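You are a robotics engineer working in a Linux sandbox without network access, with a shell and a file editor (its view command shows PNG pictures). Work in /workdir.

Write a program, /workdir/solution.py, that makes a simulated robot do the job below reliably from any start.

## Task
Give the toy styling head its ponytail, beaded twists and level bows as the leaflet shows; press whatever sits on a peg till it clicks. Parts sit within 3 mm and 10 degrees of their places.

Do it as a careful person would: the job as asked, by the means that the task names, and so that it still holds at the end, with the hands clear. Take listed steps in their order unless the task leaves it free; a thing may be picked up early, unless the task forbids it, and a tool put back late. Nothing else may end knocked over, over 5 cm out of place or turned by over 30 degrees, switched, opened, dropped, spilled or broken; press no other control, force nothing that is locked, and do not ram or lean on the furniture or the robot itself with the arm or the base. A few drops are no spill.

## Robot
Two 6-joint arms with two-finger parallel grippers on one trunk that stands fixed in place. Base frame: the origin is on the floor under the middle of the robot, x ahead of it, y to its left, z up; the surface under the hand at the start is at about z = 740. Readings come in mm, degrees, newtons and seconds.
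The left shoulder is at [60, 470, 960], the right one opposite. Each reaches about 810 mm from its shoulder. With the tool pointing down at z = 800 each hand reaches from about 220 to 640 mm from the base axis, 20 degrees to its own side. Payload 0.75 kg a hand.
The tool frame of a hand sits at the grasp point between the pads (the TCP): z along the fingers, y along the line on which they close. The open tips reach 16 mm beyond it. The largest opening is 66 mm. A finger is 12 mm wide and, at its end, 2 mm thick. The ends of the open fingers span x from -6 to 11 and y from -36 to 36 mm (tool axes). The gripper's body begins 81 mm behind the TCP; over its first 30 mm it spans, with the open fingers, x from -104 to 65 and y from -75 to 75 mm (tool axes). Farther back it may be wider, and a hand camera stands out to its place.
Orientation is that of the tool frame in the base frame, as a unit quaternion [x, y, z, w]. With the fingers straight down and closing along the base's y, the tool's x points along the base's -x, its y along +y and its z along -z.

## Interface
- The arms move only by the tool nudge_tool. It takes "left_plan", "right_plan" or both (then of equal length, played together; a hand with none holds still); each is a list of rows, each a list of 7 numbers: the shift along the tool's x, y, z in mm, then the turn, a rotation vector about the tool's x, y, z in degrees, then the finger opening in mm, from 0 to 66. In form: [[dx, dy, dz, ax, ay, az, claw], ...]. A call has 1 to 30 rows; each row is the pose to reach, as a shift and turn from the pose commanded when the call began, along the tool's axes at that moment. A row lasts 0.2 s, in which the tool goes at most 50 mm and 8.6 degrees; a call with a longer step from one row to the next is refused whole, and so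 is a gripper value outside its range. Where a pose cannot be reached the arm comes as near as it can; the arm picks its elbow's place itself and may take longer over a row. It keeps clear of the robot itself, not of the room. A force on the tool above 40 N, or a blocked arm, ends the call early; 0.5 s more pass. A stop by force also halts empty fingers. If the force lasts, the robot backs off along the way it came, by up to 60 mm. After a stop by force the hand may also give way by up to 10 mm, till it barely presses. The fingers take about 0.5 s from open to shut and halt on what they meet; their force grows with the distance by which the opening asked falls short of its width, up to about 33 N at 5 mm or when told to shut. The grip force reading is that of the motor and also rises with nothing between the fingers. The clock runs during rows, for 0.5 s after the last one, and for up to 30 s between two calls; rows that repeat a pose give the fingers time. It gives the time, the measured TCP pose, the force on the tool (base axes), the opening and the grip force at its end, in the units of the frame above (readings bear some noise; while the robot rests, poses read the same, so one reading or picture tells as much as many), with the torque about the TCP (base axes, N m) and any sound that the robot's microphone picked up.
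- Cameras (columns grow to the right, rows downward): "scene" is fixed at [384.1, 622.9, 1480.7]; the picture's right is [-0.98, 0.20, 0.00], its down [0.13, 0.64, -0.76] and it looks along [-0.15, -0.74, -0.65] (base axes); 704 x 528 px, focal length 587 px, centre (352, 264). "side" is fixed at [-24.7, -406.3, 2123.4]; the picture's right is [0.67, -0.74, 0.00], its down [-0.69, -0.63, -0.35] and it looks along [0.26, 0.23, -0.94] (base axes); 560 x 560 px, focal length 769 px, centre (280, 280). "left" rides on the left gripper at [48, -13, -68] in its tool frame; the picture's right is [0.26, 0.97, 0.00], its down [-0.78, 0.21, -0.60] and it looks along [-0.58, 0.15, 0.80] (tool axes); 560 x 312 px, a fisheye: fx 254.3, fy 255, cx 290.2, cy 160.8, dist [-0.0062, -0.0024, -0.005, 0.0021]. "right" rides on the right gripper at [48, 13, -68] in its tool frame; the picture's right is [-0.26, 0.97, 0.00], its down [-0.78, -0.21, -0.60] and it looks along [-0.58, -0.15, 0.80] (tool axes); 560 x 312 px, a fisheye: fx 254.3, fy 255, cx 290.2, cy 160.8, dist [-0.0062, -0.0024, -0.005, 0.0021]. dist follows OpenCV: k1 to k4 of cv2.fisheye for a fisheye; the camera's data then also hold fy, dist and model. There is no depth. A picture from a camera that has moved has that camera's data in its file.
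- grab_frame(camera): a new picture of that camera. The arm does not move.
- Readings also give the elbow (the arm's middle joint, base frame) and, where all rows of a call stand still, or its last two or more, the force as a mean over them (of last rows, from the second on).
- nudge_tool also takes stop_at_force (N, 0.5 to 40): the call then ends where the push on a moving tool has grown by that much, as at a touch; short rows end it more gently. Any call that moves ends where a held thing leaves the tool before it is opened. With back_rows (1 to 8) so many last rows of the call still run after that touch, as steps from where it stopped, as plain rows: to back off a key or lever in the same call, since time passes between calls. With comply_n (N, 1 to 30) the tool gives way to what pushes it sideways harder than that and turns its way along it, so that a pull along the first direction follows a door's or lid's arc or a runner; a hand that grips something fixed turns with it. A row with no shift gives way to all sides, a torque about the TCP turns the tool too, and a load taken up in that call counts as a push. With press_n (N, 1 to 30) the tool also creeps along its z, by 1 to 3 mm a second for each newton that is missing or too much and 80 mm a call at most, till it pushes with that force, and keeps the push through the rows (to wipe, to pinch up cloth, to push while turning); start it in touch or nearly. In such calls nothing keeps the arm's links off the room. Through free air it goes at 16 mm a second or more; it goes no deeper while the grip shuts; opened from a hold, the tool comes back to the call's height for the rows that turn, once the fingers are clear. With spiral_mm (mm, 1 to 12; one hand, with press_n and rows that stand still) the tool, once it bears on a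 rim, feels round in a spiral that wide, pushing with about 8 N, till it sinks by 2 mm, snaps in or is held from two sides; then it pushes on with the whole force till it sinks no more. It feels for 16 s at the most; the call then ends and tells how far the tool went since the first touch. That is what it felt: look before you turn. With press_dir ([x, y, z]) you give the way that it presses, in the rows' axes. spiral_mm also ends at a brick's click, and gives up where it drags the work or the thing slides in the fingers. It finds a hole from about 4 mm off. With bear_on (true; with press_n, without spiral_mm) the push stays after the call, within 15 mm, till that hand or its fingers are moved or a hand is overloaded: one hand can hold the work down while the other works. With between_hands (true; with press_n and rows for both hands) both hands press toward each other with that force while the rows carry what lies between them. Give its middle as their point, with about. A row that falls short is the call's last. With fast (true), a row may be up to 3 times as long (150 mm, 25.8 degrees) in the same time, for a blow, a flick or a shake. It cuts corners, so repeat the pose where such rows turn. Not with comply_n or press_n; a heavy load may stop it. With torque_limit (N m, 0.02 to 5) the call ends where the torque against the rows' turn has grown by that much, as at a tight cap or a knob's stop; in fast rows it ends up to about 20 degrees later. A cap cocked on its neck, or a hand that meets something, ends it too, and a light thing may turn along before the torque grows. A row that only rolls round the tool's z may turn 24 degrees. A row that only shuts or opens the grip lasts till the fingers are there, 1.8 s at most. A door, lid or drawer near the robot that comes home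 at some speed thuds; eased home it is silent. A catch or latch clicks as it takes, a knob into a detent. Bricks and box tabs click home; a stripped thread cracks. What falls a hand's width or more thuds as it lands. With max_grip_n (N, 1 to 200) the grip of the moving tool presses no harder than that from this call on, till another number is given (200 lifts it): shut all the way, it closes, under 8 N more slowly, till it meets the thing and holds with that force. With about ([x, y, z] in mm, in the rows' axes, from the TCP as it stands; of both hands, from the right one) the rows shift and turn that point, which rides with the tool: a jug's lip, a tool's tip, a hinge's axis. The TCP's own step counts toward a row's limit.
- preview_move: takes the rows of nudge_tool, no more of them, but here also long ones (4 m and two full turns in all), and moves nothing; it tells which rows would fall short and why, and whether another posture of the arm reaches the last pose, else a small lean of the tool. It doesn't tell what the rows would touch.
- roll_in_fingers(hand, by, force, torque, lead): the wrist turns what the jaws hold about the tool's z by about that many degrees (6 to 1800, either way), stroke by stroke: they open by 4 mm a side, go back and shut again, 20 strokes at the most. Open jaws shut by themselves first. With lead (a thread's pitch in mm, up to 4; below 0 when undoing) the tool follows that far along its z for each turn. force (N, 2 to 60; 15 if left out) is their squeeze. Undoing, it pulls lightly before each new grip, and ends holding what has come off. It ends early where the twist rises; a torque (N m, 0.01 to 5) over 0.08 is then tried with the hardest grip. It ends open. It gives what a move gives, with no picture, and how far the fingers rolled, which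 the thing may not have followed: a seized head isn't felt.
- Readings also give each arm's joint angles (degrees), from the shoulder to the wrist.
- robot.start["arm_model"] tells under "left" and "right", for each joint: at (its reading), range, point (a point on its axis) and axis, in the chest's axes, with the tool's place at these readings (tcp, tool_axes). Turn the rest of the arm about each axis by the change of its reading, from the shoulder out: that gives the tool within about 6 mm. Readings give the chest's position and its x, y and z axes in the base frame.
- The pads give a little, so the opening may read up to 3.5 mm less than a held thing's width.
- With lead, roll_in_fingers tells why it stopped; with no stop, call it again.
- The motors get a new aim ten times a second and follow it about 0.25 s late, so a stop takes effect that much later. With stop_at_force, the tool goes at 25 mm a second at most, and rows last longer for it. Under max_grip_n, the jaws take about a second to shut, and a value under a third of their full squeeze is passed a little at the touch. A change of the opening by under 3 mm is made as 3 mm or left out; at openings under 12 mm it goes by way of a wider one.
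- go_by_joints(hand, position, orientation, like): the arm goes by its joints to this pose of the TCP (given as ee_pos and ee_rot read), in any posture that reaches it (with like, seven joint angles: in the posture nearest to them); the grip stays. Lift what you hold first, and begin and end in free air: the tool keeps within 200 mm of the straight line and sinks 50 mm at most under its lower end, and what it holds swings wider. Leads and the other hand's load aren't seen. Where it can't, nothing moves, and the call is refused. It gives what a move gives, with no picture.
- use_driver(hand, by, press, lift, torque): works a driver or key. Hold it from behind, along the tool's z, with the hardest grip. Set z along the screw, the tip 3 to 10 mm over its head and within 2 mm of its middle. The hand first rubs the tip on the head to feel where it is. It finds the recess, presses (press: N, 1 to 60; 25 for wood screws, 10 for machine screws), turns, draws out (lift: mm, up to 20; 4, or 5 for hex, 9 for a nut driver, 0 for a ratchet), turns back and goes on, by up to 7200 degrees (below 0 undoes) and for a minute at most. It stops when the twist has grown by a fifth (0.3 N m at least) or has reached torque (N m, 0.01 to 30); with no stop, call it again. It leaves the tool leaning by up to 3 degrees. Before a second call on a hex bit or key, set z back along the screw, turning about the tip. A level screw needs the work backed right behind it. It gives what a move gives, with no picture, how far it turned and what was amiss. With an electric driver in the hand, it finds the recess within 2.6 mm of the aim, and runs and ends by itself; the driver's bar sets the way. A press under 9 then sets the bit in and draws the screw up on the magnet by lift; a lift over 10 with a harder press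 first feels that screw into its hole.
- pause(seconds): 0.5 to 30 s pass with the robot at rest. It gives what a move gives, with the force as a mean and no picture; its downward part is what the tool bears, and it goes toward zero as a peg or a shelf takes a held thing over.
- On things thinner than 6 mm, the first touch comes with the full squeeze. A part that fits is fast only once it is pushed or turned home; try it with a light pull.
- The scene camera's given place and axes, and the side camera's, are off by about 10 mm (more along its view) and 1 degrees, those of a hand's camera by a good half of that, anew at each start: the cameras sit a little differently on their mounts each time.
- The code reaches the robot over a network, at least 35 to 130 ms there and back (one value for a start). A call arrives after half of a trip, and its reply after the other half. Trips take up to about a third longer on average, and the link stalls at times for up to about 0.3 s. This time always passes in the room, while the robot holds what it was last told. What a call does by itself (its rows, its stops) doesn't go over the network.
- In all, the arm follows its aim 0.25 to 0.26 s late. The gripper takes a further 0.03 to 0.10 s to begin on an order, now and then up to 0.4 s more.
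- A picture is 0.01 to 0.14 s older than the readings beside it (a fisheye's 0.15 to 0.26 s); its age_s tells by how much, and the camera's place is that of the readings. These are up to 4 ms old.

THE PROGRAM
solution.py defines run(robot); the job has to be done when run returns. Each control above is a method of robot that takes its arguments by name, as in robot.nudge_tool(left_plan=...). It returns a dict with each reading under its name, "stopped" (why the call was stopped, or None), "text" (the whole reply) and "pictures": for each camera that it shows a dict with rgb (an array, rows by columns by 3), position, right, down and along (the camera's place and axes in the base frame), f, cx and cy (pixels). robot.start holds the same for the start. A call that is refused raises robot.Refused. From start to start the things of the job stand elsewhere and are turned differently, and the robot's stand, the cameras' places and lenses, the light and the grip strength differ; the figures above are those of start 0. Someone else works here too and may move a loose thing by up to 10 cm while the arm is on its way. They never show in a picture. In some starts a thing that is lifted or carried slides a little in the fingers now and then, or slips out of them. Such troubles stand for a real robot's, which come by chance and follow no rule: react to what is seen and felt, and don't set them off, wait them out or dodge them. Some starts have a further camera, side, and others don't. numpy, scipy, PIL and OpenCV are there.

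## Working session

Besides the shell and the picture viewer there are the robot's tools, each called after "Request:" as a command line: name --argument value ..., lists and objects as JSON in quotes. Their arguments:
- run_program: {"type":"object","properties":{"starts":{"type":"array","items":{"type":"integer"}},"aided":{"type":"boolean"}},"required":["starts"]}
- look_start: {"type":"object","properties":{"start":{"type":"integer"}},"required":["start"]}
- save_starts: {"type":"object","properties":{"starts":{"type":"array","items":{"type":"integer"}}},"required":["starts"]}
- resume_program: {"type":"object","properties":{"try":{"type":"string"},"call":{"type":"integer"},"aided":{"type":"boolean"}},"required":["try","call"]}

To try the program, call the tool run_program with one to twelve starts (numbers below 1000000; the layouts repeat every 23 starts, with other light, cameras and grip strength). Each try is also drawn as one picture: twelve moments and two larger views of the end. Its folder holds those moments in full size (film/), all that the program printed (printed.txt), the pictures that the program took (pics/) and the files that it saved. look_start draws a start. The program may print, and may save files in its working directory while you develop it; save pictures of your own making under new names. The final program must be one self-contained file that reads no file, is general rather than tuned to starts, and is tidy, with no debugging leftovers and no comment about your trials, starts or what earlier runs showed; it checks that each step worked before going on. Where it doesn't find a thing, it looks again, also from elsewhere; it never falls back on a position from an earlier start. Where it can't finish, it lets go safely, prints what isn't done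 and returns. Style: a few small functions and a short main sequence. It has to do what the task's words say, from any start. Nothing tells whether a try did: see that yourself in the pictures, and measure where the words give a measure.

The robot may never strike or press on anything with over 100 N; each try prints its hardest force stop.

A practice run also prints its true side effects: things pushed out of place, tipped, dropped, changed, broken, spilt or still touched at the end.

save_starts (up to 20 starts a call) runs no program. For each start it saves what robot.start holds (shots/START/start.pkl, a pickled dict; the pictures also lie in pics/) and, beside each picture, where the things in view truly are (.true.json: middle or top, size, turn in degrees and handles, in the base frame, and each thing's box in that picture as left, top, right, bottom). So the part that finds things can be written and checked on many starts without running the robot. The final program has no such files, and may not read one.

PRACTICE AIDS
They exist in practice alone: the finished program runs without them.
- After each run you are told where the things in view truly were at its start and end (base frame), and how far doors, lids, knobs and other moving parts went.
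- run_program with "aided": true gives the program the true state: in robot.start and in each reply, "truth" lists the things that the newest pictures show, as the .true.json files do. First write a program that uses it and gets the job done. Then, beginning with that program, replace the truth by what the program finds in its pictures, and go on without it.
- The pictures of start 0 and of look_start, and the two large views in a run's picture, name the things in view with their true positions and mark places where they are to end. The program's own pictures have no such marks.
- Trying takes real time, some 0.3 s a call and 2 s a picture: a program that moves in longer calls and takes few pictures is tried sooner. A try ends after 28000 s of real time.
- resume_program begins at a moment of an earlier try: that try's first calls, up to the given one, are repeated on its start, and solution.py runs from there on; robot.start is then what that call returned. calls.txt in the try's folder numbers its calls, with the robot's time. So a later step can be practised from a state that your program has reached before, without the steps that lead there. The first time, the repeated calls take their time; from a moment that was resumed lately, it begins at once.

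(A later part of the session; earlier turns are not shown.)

```bash
cd /workdir && grep -v "spin cost inf" runs/012_start21/printed.txt | cut -c1-190 | head -130
```

```text
stem right 1.0 tilt 90  call 11
   approach 0.69 1.06 [ 0.1  0.3 -0.8  0.2 -0.   0. ]
   approach 0.65 1.09 [ 0.1  1.6 -1.7 -0.1 -0.  -0. ]
   at [-0.8 -0.7 -0.   0.3 -0.2 -0.3] [0.9 0.3 0.4 0.4 0.3 0.4]
   gap 18.6 19.4
   held 0.9 [-0.7 -0.2 -1.2 -0.1  1.2 -0.8] [0.7 0.2 0.4 0.5 1.1 1. ]
   spin cost 0.7
   lined [-0.9  0.2 10.6  0.2 -0.1 -0.1] [0.6 0.4 0.7] F [ 0. -4.  3.] fit 0.57 1.0
   lower [-1.1 -1.   3.6  0.1 -0.1  0. ] [0.6 0.4 0.7] F [-11.  17.   8.] fit 0.57 1.0
   remedy [-1.2 -1.   3.2  0.1 -0.2  0. ] [0.6 0.5 0.7] F [-3.  6. 10.] fit 0.57 1.0
   press 10 [-1.  -1.   3.   0.2 -0.3 -0. ] [0.6 0.5 0.7] F [-2.  4. 14.] fit 0.57 1.0
# 35 nudge None heard: snap
   press 17 [-1.7 -1.2  1.8 -0.1 -0.3  0. ] [0.6 0.5 0.7] F [-1. -4. 18.] fit 0.57 1.0
   left 0.61 0.8 [-0.   0.1 -0.  -0.3 -0.3  0. ]
scrunchie right 0.6 tilt 36  call 39
   approach 1.0 1.0 [-0.4  1.1  0.1  0.  -0.  -0. ]
   approach 1.0 1.0 [-0.4  1.1  0.1  0.  -0.  -0. ]
   at [-0.6 -1.   0.  -0.2  0.1  0.1] [0.3 0.2 0.6 0.3 0.3 0.2]
   gap 42.8 45.0
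   held 1.0 [-0.1 -0.2 -0.1 -0.2  0.5 -0.2] [0.3 0.2 0.8 0.9 1.6 1. ]
   spin cost 0.4
   lined [ 0.4 -0.3 45.9  0.2 -0.1  0.1] [0.6 0.8 0.8] F [-3. -1.  4.] fit 0.94 None
   lower [-0.7 -0.5 33.9  0.1 -0.1  0.1] [0.5 0.7 0.8] F [-3. -0.  5.] fit 0.94 None
   lower [-0.4  0.4 21.8  0.1 -0.2 -0.2] [0.5 0.6 0.8] F [-2. -1.  5.] fit 0.94 None
   lower [-0.1 -0.  11.2  0.1 -0.4 -0.3] [0.5 0.6 0.8] F [ 1. -1.  6.] fit 0.94 None
   lower [-0.3 -0.2  1.5  0.1 -0.3 -0.4] [0.5 0.6 0.9] F [ 1. -0.  9.] fit 0.94 None
   press 3 [-0.1 -0.2  1.4  0.3 -0.3 -0.2] [0.6 0.6 0.9] F [13.  2.  4.] fit 0.94 None
   left 0.9 0.91 [ 0.1  0.1  0.  -0.2  0.1  0. ]
ring left 0.9 tilt 20  call 63
   approach 1.0 1.0 [-0.3  0.1  0.   0.  -0.  -0. ]
   approach 1.0 1.0 [-0.3  0.1  0.   0.  -0.   0. ]
   at [ 0.6 -0.5 -0.6 -0.2 -0.1 -0.1] [0.2 0.2 0.4 0.2 0.2 0.2]
   gap 31.6 33.3
   held 1.0 [ 0.2  0.1 -0.3  0.1 -0.1  0. ] [0.3 0.3 0.9 1.6 1.2 1. ]
   spin cost 0.3
   lined [ 0.1  0.  31.3 -0.1 -0.1  0.1] [0.5 0.8 0.8] F [-1.  2.  5.] fit 1.0 None
   lower [-0.3 -0.3 20.  -0.2  0.   0. ] [0.5 0.7 0.9] F [0. 2. 5.] fit 1.0 None
   lower [ 0.1 -0.2  7.6 -0.3 -0.   0. ] [0.5 0.6 0.9] F [-0.  4.  4.] fit 1.0 None
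   lower [-0.4  0.7  2.6  0.2  0.1  0.1] [0.5 0.6 0.9] F [0. 3. 9.] fit 1.0 None
   press 3 [-0.4  0.7  2.6  0.2  0.1  0.1] [0.5 0.6 0.9] F [ 1. -6.  4.] fit 1.0 None
   left 1.0 1.0 [ 0.3  0.7  0.1 -0.3 -0.1 -0. ]
puff left 0.3 tilt 28  call 88
   approach 0.99 1.0 [ 0.2 -0.   0.   0.  -0.  -0. ]
   approach 0.99 1.0 [ 0.2 -0.   0.   0.  -0.  -0. ]
   at [-0.3  0.1 -0.3 -0.3  0.1 -0. ] [0.2 0.2 0.5 0.3 0.2 0.2]
   gap 50.5 54
   held 0.98 [-0.4  0.   0.1  0.   0.3  0.1] [0.5 0.4 0.7 1.  1.3 1. ]
   spin cost 0.2
   lined [ 1.2 -0.2  8.7  0.2 -0.2  0. ] [0.6 0.6 0.7] F [ -2. -13.  -2.] fit 1.0 None
   lower [-0.  -1.   1.7 -0.   0.5  0.1] [0.7 0.6 0.7] F [ 1. -7. 10.] fit 1.0 None
   press 10 [ 0.1 -0.9  1.7 -0.1  0.6  0.2] [0.7 0.6 0.7] F [ 2.  4. 11.] fit 1.0 None
# 108 nudge None heard: snap
   press 17 [ 0.2 -0.6  0.7 -0.   0.6  0. ] [0.7 0.6 0.7] F [-1. -5. 20.] fit 1.0 None
   left 0.98 0.46 [ 0.  -0.   0.   0.4  0.1  0. ]
pink twist left 1.5 tilt 50  call 112
   approach 0.78 1.29 [ 0.   0.  -0.   0.1  0.1 -0. ]
   approach 0.7 1.34 [ 0.  -0.1  0.1  0.1  0.1 -0. ]
   at [-0.9  1.1 -0.8 -0.4  0.1 -0.1] [0.3 0.2 0.4 0.2 0.2 0.2]
   gap 19.5 20.4
   held 0.68 [ 0.1 -0.1 -0.5  0.2  0.3  0.2] [0.4 0.2 0.8 0.3 0.6 1. ]
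   spin cost 1.4
   lined [-0.7 -0.5 11.5 -0.2 -0.   0.1] [0.4 0.3 0.7] F [  8. -11.   7.] fit 0.51 0.72
   lower [-1.6  0.5  8.4 -0.1 -0.2  0. ] [0.4 0.3 0.7] F [ 13. -17.  15.] fit 0.51 0.72
   remedy [-1.6  0.4  8.4 -0.1 -0.3  0. ] [0.4 0.3 0.7] F [ 4. -2.  8.] fit 0.51 0.72
# 134 nudge  it sank and bears again, or is held from two sides the left tool went since the first touch: [-0.7, -4.5, -3.9]
   remedy [-1.5  0.5  2.6 -0.  -0.5  0.2] [0.5 0.4 0.7] F [ 3. -5.  3.] fit 0.51 0.72
   press 10 [-1.4  0.5  2.5 -0.  -0.5  0.2] [0.5 0.4 0.7] F [ 0. -4.  7.] fit 0.51 0.72
   press 17 [-1.4  0.8  2.4  0.1 -0.4  0.1] [0.5 0.4 0.7] F [-1.  3. 10.] fit 0.51 0.72
   press 24 [-1.5  0.9  2.3  0.  -0.1  0.1] [0.5 0.4 0.7] F [ 6. -6. 19.] fit 0.51 0.72
# 138 nudge None heard: snap
   press 30 [-1.3  0.6  1.  -0.2  0.7 -0.4] [0.5 0.4 0.7] F [ 9. -8. 23.] fit 0.51 0.72
   left 0.75 1.22 [-0.2 -0.1 -0.1 -0.2  0.1  0.1]
blue twist right 5.9 tilt 61  call 142
   approach 0.86 1.22 [-0.   0.6  0.2  0.   0.   0. ]
   approach 0.76 1.18 [-0.1  0.7  0.2 -0.   0.1  0. ]
   at [ 1.  -4.  -1.9  0.5  0.2 -0.8] [0.3 0.2 0.3 0.2 0.2 0.2]
   gap 19.8 20.4
   held 0.82 [-0.  -0.  -1.2 -0.7 -0.6 -1.3] [0.4 0.2 0.6 0.4 0.9 1. ]
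   spin cost 1.6
   lined [-0.1  0.2 10.8 -0.1 -0.   0. ] [0.4 0.3 0.5] F [-1.  3.  3.] fit 0.78 0.98
   lower [ 4.2  0.1  6.4  0.6 -0.6 -0.5] [0.5 0.4 0.6] F [-10.  -7.  18.] fit 0.78 0.98
   remedy [ 4.3  0.   6.1  0.5 -0.5 -0.4] [0.5 0.4 0.6] F [-7.  1. 11.] fit 0.78 0.98
# 170 nudge  it sank and bears again, or is held from two sides the right tool went since the first touch: [1.0, 2.8, -2.4]
   remedy [ 6.  -0.1  3.2  0.9 -3.  -0.6] [0.5 0.5 0.6] F [-0. -2.  2.] fit 0.78 0.98
   press 10 [ 6.4  0.2  2.7  0.5 -2.7 -0.6] [0.5 0.5 0.6] F [-1.  1.  2.] fit 0.78 0.98
   press 17 [ 6.3  0.2  2.4  0.  -1.9 -0.7] [0.5 0.5 0.6] F [-3.  1. 12.] fit 0.78 0.98
   press 24 [ 6.5  0.4  2.1 -0.3 -0.8 -0.8] [0.6 0.5 0.6] F [-5. -1. 19.] fit 0.78 0.98
   press 30 [ 6.8  0.5  0.3 -0.6  1.  -0.8] [0.6 0.5 0.7] F [-6.  4. 21.] fit 0.78 0.98
   lined [-0.3 -0.  10.8  0.1  0.1  0.1] [3.  0.6 3. ] F [-4. -4.  9.] fit 0.39 0.94
   lower [ 6.1 -0.2  5.6  0.2 -0.6 -0.2] [3.  0.6 3.1] F [-3. -5. 10.] fit 0.39 0.94
   remedy [ 7.8 -4.7  4.4 -0.4 -0.3 -0.6] [3.  0.6 3.1] F [2. 3. 2.] fit 0.39 0.94
# 190 nudge  it sank and bears again, or is held from two sides the right tool went since the first touch: [5.4, 5.8, -6.2]
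   remedy [17.2 -7.7 -4.4  0.6 -1.3 -3.4] [3.  0.7 3.1] F [-1. -1.  0.] fit 0.39 0.94
   press 10 [17.3 -7.4 -4.9  0.9 -1.  -3.2] [3.  0.7 3.1] F [-0.  3.  3.] fit 0.39 0.94
   press 17 [17.4 -7.3 -5.3  1.2 -0.3 -3.6] [3.  0.7 3.1] F [-5. -1. 13.] fit 0.39 0.94
   lined [-0.  -0.5 11.9  0.1  0.  -0.1] [3.  0.6 3. ] F [-4. -4.  9.] fit 0.37 0.99
   lower [ 6.3 -0.7  5.1  0.3 -0.6 -0.3] [3.  0.6 3. ] F [-3. -4. 10.] fit 0.37 0.99
   remedy [ 7.9 -3.6  4.1  0.1 -0.4 -0.4] [3.  0.6 3.1] F [2. 4. 1.] fit 0.37 0.99
   lower [ 7.  -2.1  5.  -0.  -0.7 -0.4] [3.  0.6 3.1] F [ 2. -5. -4.] fit 0.37 0.99
   remedy [ 8.3 -5.5  3.8 -0.5 -0.5 -0.9] [3.  0.7 3.1] F [0. 2. 5.] fit 0.37 0.99
# 209 nudge  it sank and bears again, or is held from two sides the right tool went since the first touch: [6.0, 5.9, -6.2]
   remedy [17.2 -7.3 -4.4  0.4 -1.6 -2.5] [3.  0.7 3.1] F [-1. -1.  1.] fit 0.37 0.99
   press 10 [17.4 -7.2 -4.9  0.6 -1.  -2.8] [3.  0.7 3.1] F [-4. -2.  5.] fit 0.37 0.99
   press 17 [17.3 -7.2 -5.2  0.7 -0.1 -3.3] [3.  0.7 3.1] F [-7. -3. 16.] fit 0.37 0.99
   lined [ 0.1  0.2 11.   0.2  0.  -0.3] [3.  0.6 3. ] F [-4. -5.  9.] fit 0.37 0.99
   lower [ 6.1 -0.5  5.2  0.5 -0.5 -0.7] [3.  0.6 3. ] F [-4. -4. 10.] fit 0.37 0.99
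   remedy [ 7.2 -1.9  4.2  0.4 -0.1 -0.7] [3.  0.6 3. ] F [1. 5. 2.] fit 0.37 0.99
# 226 nudge  it sank and bears again, or is held from two sides the right tool went since the first touch: [4.2, 4.3, -3.0]
   remedy [18.2 -5.4 -4.7  1.3 -1.1 -0. ] [3.  0.7 3.1] F [ 1. -1. -1.] fit 0.37 0.99
   press 10 [18.8 -5.2 -5.3  1.2 -0.8  0.1] [3.  0.7 3.1] F [-0.  1.  1.] fit 0.37 0.99
blue twist: the part does not go onto its pin
   spin cost 1.9
   left 0.77 1.11 [ 0.5  4.8  3.2  5.3 -0.5 -0. ]
blue twist right 2.4 tilt 75  call 238
   approach 0.84 1.04 [-0.1 -0.3  0.9 -0.5  0.1  0. ]
   approach 0.72 1.07 [-0.2 -0.3  1.1 -0.6  0.1  0. ]
   at [ 0.1  0.6  0.9  0.   0.2 -0.1] [0.4 0.2 0.3 0.2 0.2 0.2]
   gap 20.1 20.4
   held 0.85 [ 0.5 -0.1 -1.2 -0.1 -2.2 -0.4] [0.6 0.2 0.5 0.4 1.5 1. ]
   spin cost 3.3
   lined [ 0.6  0.3 12.   0.3 -0.  -0.1] [0.4 0.4 0.4] F [-0. -6. -6.] fit 0.87 0.95
   lower [ 2.2  0.1  7.2  0.5 -1.  -0.4] [0.5 0.4 0.5] F [-10.  -4.  18.] fit 0.87 0.95
   remedy [ 2.2  0.1  6.9  0.3 -0.9 -0.3] [0.5 0.4 0.5] F [-2.  3.  5.] fit 0.87 0.95
# 261 nudge  it sank and bears again, or is held from two sides the right tool went since the first touch: [3.8, 8.2, -6.4]
   remedy [ 8.  -0.7 -3.8 -0.4 -3.2 -2.6] [0.6 0.5 0.6] F [-5. -3.  7.] fit 0.87 0.95
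   press 10 [ 8.3 -0.6 -4.  -0.5 -3.2 -2.6] [0.6 0.6 0.6] F [-10.  -5.  13.] fit 0.87 0.95
   press 17 [ 8.5 -0.5 -4.5 -0.7 -2.9 -2.7] [0.6 0.6 0.6] F [-14.  -5.  25.] fit 0.87 0.95
   press 24 [ 8.9 -0.5 -4.9 -0.8 -2.3 -3.1] [0.6 0.6 0.6] F [-21.  -3.  31.] fit 0.87 0.95
# 265 nudge  the force on the tool passed its limit at 49 N (the reading
   press 30 [ 8.4 -0.9 -4.1 -0.8 -2.2 -3.3] [0.6 0.6 0.6] F [-6. -2.  7.] fit 0.87 0.95
```

View /workdir/runs/012_start21/film.png

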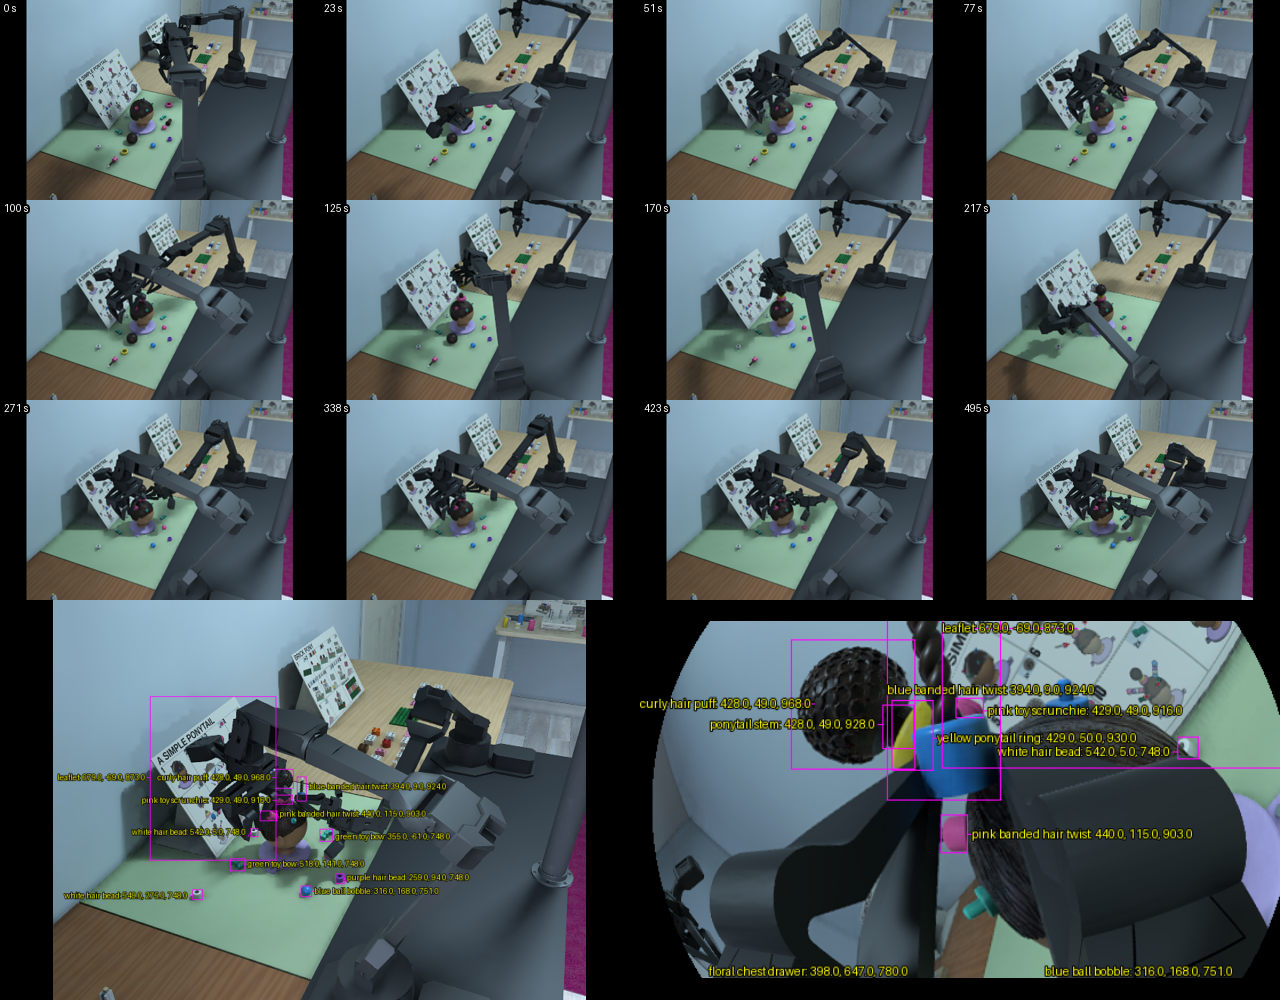

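```bash
cd /workdir && wc -l src/*.py && cat src/a_geom.py src/b_shapes.py
```

```text
  127 src/a_geom.py
  154 src/b_shapes.py
  157 src/c_vision.py
  264 src/d_world.py
  190 src/e_plan.py
  181 src/f_arm.py
  232 src/g_task.py
 1305 total
"""Dress the toy styling head as its leaflet shows.

The hand cameras find the head and the parts by their outlines. One Kalman filter keeps their poses
together with the errors of the arms, so that a held part can be lined up with its pin by sight.
Poses are 4 x 4 matrices; lengths are in mm, angles in degrees.
"""
from contextlib import suppress
from itertools import product
from typing import NamedTuple

import cv2
import numpy as np
from scipy.spatial.transform import Rotation

TABLE = 740.0
UP = np.array([0.0, 0.0, 1.0])
RAD = np.pi / 180
inv = np.linalg.inv
norm = np.linalg.norm


class Setback(Exception):
    """Something went wrong that another try may mend."""


class Stuck(Exception):
    """A step cannot be finished."""


# ---------------------------------------------------------------- poses

def unit(v):
    return np.asarray(v, float) / (norm(v, axis=-1, keepdims=True) + 1e-12)


def shift(x=0.0, y=0.0, z=0.0):
    poses = np.tile(np.eye(4), np.broadcast(x, y, z).shape + (1, 1))
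    poses[..., 0, 3], poses[..., 1, 3], poses[..., 2, 3] = x, y, z
    return poses


def turn(axis, angle):
    j, k = {'x': (1, 2), 'y': (2, 0), 'z': (0, 1)}[axis]
    cos, sin = np.cos(np.radians(angle)), np.sin(np.radians(angle))
    poses = np.tile(np.eye(4), np.shape(angle) + (1, 1))
    poses[..., j, j], poses[..., j, k], poses[..., k, j], poses[..., k, k] = cos, -sin, sin, cos
    return poses


def frame(origin, z, x):
    """The pose at origin with this z axis, and its x axis as near to x as can be."""
    z = unit(z)
    y = unit(np.cross(z, x))
    return np.r_[np.c_[np.cross(y, z), y, z, origin], [[0, 0, 0, 1]]]


def to_pose(vector):
    pose = shift(*vector[:3])
    pose[:3, :3] = Rotation.from_rotvec(vector[3:], degrees=True).as_matrix()
    return pose


def to_vector(pose):
    return np.r_[pose[:3, 3], Rotation.from_matrix(pose[:3, :3]).as_rotvec(degrees=True)]


def apply(pose, points):
    return points @ np.swapaxes(pose[..., :3, :3], -1, -2) + pose[..., None, :3, 3]


def adjoint(pose):
    """Carries a small shift and turn from the pose's own axes to those it is given in."""
    axes = pose[:3, :3]
    return np.block([[axes, RAD * np.cross(pose[:3, 3], axes.T).T], [np.zeros((3, 3)), axes]])


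# ---------------------------------------------------------------- arm kinematics

SIDES = {'left': -1, 'right': 1}
LOWEST = np.array([-30, -60, 32, -168, 15, -170])
HIGHEST = np.array([120, 69, 165, 168, 121, 170])


def links(side, q):
    """The frames after each joint, and that of the tool, for joint angles q."""
    q = np.moveaxis(q, -1, 0)
    frames = [shift(60, -470 * side, 960) @ turn('z', side * q[0])]
    for move in (turn('y', q[1]), shift(59.5, 0, 300) @ turn('y', q[2]), shift(z=300) @ turn('z', side * q[3]),
                 turn('y', q[4]), turn('z', side * q[5]), shift(z=199.7)):
        frames.append(frames[-1] @ move)
    return frames


def forward(side, q):
    return links(side, q)[-1]


def jacobian(side, q):
    """How the tool moves, in its own axes, for a degree of each joint."""
    *frames, tool = links(side, q)
    return np.array([adjoint(inv(tool) @ link)[:, column] * sign for link, column, sign
                     in zip(frames, (5, 4, 4, 5, 4, 5), (side, 1, 1, side, 1, side))]).T


def inverse(side, tool):
    """Joint angles for a tool pose; the elbow is straight where the pose is out of reach."""
    x, y, z = np.moveaxis(tool[..., :3, 3] - 199.7 * tool[..., :3, 2] - [60, -470 * side, 960], -1, 0)
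    upper, crank = np.hypot(59.5, 300), np.arctan2(59.5, 300)
    bend = np.arccos(np.clip((x * x + y * y + z * z - upper ** 2 - 300 ** 2) / (600 * upper), -1, 1))
    lean = np.arctan2(np.hypot(x, y), z) - np.arctan2(300 * np.sin(bend), upper + 300 * np.cos(bend))
    swing = np.arctan2(y, x)
    wrist = turn('y', -(lean + bend) / RAD) @ turn('z', -swing / RAD) @ tool
    return np.stack([side * swing, lean - crank, bend + crank,
                     side * np.arctan2(wrist[..., 1, 2], wrist[..., 0, 2]),
                     np.arccos(np.clip(wrist[..., 2, 2], -1, 1)),
                     side * np.arctan2(wrist[..., 2, 1], -wrist[..., 2, 0])], -1) / RAD


def gravity(side, q):
    """The torque of the arm's own weight on each joint, N m."""
    *frames, tool = links(side, q)
    masses = [(1, 0.9, frames[1] @ [30, 0, 150, 1]), (2, 0.9, frames[2] @ [0, 0, 150, 1]),
              (4, 0.3, tool @ [0, 0, -133, 1]), (5, 0.6, tool @ [-20, 0, -100, 1])]
    axes = [link[:3, column] * sign for link, column, sign
            in zip(frames, (2, 1, 1, 2, 1, 2), (side, 1, 1, side, 1, side))]
    return np.array([sum(mass * np.cross(UP, at[:3] - frames[j][:3, 3]) @ axes[j]
                         for link, mass, at in masses if link >= j) for j in range(6)]) * 9.81e-3
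# ---------------------------------------------------------------- shapes

def corners(x, y, z):
    return np.array(list(product(x, y, z)), float)


def lathe(profile, sides=40):
    around = np.arange(sides) * 2 * np.pi / sides
    return np.concatenate([np.c_[r * np.cos(around), r * np.sin(around), np.full(sides, z)] for z, r in profile])


def drum(radius, bottom, top, edge=0.5, sides=40):
    arc = [(edge * (1 - np.sin(a)), radius - edge * (1 - np.cos(a))) for a in np.linspace(0, np.pi / 2, 4)]
    return lathe([(bottom + z, r) for z, r in arc] + [(top - z, r) for z, r in arc], sides)


def ball(radius, height, sides=40):
    """A ball with its middle at this height, cut off at z = 0."""
    arc = np.linspace(-np.arcsin(min(height / radius, 1)), np.pi / 2, sides // 2 + 1)
    return lathe([(height + radius * np.sin(a), radius * np.cos(a)) for a in arc], sides)


class Hold(NamedTuple):
    """A place where the fingers can close on a part, along the y axis of this frame."""
    place: np.ndarray
    width: float
    opening: float      # of the fingers before they close
    skew: float         # how far askew they may close
    firm: bool = True   # whether the part can be pressed home so, or only be moved


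class Shape(NamedTuple):
    """A part, with its origin at the mouth of its hole and z along the hole."""
    pieces: list                    # convex pieces: (colour, points)
    spheres: list                   # the room it takes up: (x, y, z, radius)
    holds: list = []
    rest: np.ndarray = np.eye(4)    # how it lies on the mat
    round: bool = True              # whether any turn about z is as good as another
    ball: bool = False              # whether the fingers fail to set it square as they close

    @property
    def lies(self):
        return self.rest[2, 2] < 0.5


def upright_holds(height, width):
    return [Hold(shift(z=height), width, width + 12, 8), Hold(shift(z=height), width, width + 6, 21, False)]


def bead(colour):
    return Shape([(colour, drum(10, 0, 15.3, 2.4))], [(0, 0, 7.6, 11)], upright_holds(8.5, 20))


def bobble(colour):
    return Shape([(colour, ball(12.06, 9.4))], [(0, 0, 9.4, 12)], upright_holds(9.4, 24), ball=True)


def hoop(colour, radius, height, edge):
    spheres = [(*p, height / 2 + 1) for p in lathe([(height / 2, radius - height / 2)], 8)]
    return Shape([(colour, drum(radius, 0, height, edge))], spheres, upright_holds(height / 2 + 1, 2 * radius))


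def twist(colour):
    pieces = [(colour, drum(10.2, 0, 18.2, 1.7)), ('dark', drum(3.9, 18.2, 50.2)), ('white', drum(2.56, 50.2, 59.8))]
    spheres = [(0, 0, 9, 12)] + [(0, 0, z, 5) for z in (24, 32, 40, 48, 56)]
    holds = [Hold(shift(z=10.5), 20.4, 32, 15), Hold(shift(z=9), 20.4, 34, 57, False)]
    holds += [Hold(shift(z=z), 7.8, 30, 51, False) for z in (34, 46)]
    return Shape(pieces, spheres, holds, shift(-20, 0, 10.2) @ turn('y', 90))


def stem():
    pieces = [('dark', drum(9.7, 0, 40.2, 3.9)), ('dark', drum(13, 0, 4.7)), ('white', drum(2.5, 40.2, 47.6))]
    spheres = [(0, 0, 6, 14), (0, 0, 20, 11), (0, 0, 32, 11), (0, 0, 44, 4)]
    holds = [Hold(shift(z=18), 19.4, 32, 15), Hold(shift(z=29), 19.4, 32, 15), Hold(shift(z=27), 19.4, 42, 45, False),
             Hold(shift(z=23.8) @ turn('x', 90), 47.6, 58, 15, False)]
    return Shape(pieces, spheres, holds, shift(-20, 0, 12.95) @ turn('y', 95))


def bow():
    wing = np.concatenate([drum(3.6, 0, 12, 1, 16) + [x, y, 0] for x, y in ((4.9, 15.4), (-4.9, 15.4), (0.5, 5), (-0.5, 5))])
    pieces = [('green', drum(6.3, 0, 15.4, 1.5)), ('green', wing), ('green', wing * [1, -1, 1])]
    holds = [Hold(shift(z=7), 38, 50, 0)] + [Hold(shift(z=7) @ turn('z', spin), 17, 36, 12, False) for spin in (60, 90, 120)]
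    return Shape(pieces, [(0, y, 7, 9) for y in (-12, 0, 12)], holds, round=False)


def peg(x, z, azimuth, elevation, distance):
    """The seat of a peg on the head: z along the pin, y level."""
    return shift(x, 0, z) @ turn('z', azimuth) @ turn('y', 90 - elevation) @ shift(z=distance)


CROWN = shift(0.4, 0, 163.2)
PINK_PEG, BLUE_PEG = (peg(1.6, 105.7, azimuth, 40.5, 56.7) for azimuth in (80.9, -80.9))
LEFT_PEG, RIGHT_PEG = (peg(-5.7, 103, azimuth, 33.9, 56.45) for azimuth in (141.9, -141.9))


def styling_head():
    """The head, with its origin on the table and its face toward -x."""
    pieces = [('dark', (ball(1, 1, 64) - UP) * [61.6, 56.7, 64.5] + [0.5, 0, 96.1]),
              ('lilac', drum(67.3, -4, 11, 4, 64)), (None, drum(22, 10, 60))]
    spheres = [(0, 0, 96, 61.5), (0, 0, 25, 30), (-58, 0, 80, 10)] + [(*p, 9) for p in lathe([(4, 59)], 24)]
    for side in (1, -1):
        pieces += [(None, ball(14, 88, 12) + [0, 50 * side, 0]), (None, drum(14, 0, 5, sides=8) + [0, 68 * side, 0])]
        spheres += [(0, 50 * side, 88, 14), (0, 72 * side, 0, 12)]
    for colour, seat, radius in (('dark', CROWN, 11.9), ('pink', PINK_PEG, 8.9), ('blue', BLUE_PEG, 8.9),
                                 ('green', LEFT_PEG, 6.9), ('green', RIGHT_PEG, 6.9)):
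        pieces += [(colour, apply(seat, drum(radius, -3.8, 0))), (colour, apply(seat, drum(2.9, 0, 8.2, 0.8)))]
        spheres.append((*(seat @ [0, 0, 3, 1])[:3], 6))
    return Shape(pieces, spheres, round=False)


SHAPES = {'head': styling_head(), 'stem': stem(), 'bow': bow(),
          'scrunchie': hoop('pink', 22.5, 14.6, 5.6), 'ring': hoop('yellow', 16.65, 12, 3.2),
          'puff': Shape([('dark', ball(27, 20))], [(0, 0, 20, 27)], upright_holds(20, 54), ball=True),
          'pink twist': twist('pink'), 'blue twist': twist('blue'),
          'white bead': bead('white'), 'purple bead': bead('purple'),
          'pink bobble': bobble('pink'), 'blue bobble': bobble('blue')}


class Step(NamedTuple):
    part: str
    onto: str
    seat: np.ndarray    # the part's place on what carries it
    travel: float       # from the tip of the pin down to the seat
    clicks: bool


STEPS = [Step('stem', 'head', CROWN, 8.2, True),
         Step('scrunchie', 'stem', shift(z=4.7), 42.9, False),
         Step('ring', 'stem', shift(z=19.3), 28.3, False),
         Step('puff', 'stem', shift(z=40.2), 7.4, True),
         Step('pink twist', 'head', PINK_PEG, 8.2, True),
         Step('blue twist', 'head', BLUE_PEG, 8.2, True),
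         Step('white bead', 'pink twist', shift(z=18.2), 41.6, False),
         Step('white bead', 'blue twist', shift(z=18.2), 41.6, False),
         Step('purple bead', 'pink twist', shift(z=33.5), 26.3, False),
         Step('purple bead', 'blue twist', shift(z=33.5), 26.3, False),
         Step('pink bobble', 'pink twist', shift(z=50.2), 9.6, True),
         Step('blue bobble', 'blue twist', shift(z=50.2), 9.6, True),
         Step('bow', 'head', LEFT_PEG, 8.2, True),
         Step('bow', 'head', RIGHT_PEG, 8.2, True)]


def finger_pieces(gap, side):
    """A finger in the tool's frame: the tip, whose outline is exact, and what hides the view behind it."""
    tip = np.r_[corners((-2.22, 7.62), (-0.13, 1.77), [16]), corners((-14.65, 15.11), (3.13, 16.53), [-20])]
    rear = [np.r_[corners((-9.5, 15.5), (-0.6, 17), [-16]), corners((-19, 10), (-0.6, 14), [-62])],
            np.r_[corners((5, 15.5), (6, 17), [-16]), corners((5, 24), (12, 32), [-50])],
            apply(shift(17, 0, -56) @ turn('x', -90), lathe([(5.5, 11.5), (32, 11.5)], 12))]
    return [(colour, (points + [0, gap / 2, 0]) * [1, side, 1])
            for colour, points in [('dark', tip)] + [(None, points) for points in rear]]


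def camera_mount(side):
    return frame([47, 12 * side, -67.5], [-0.5768, -0.153 * side, 0.8024], [-0.2565 * side, 0.9665, 0])
```

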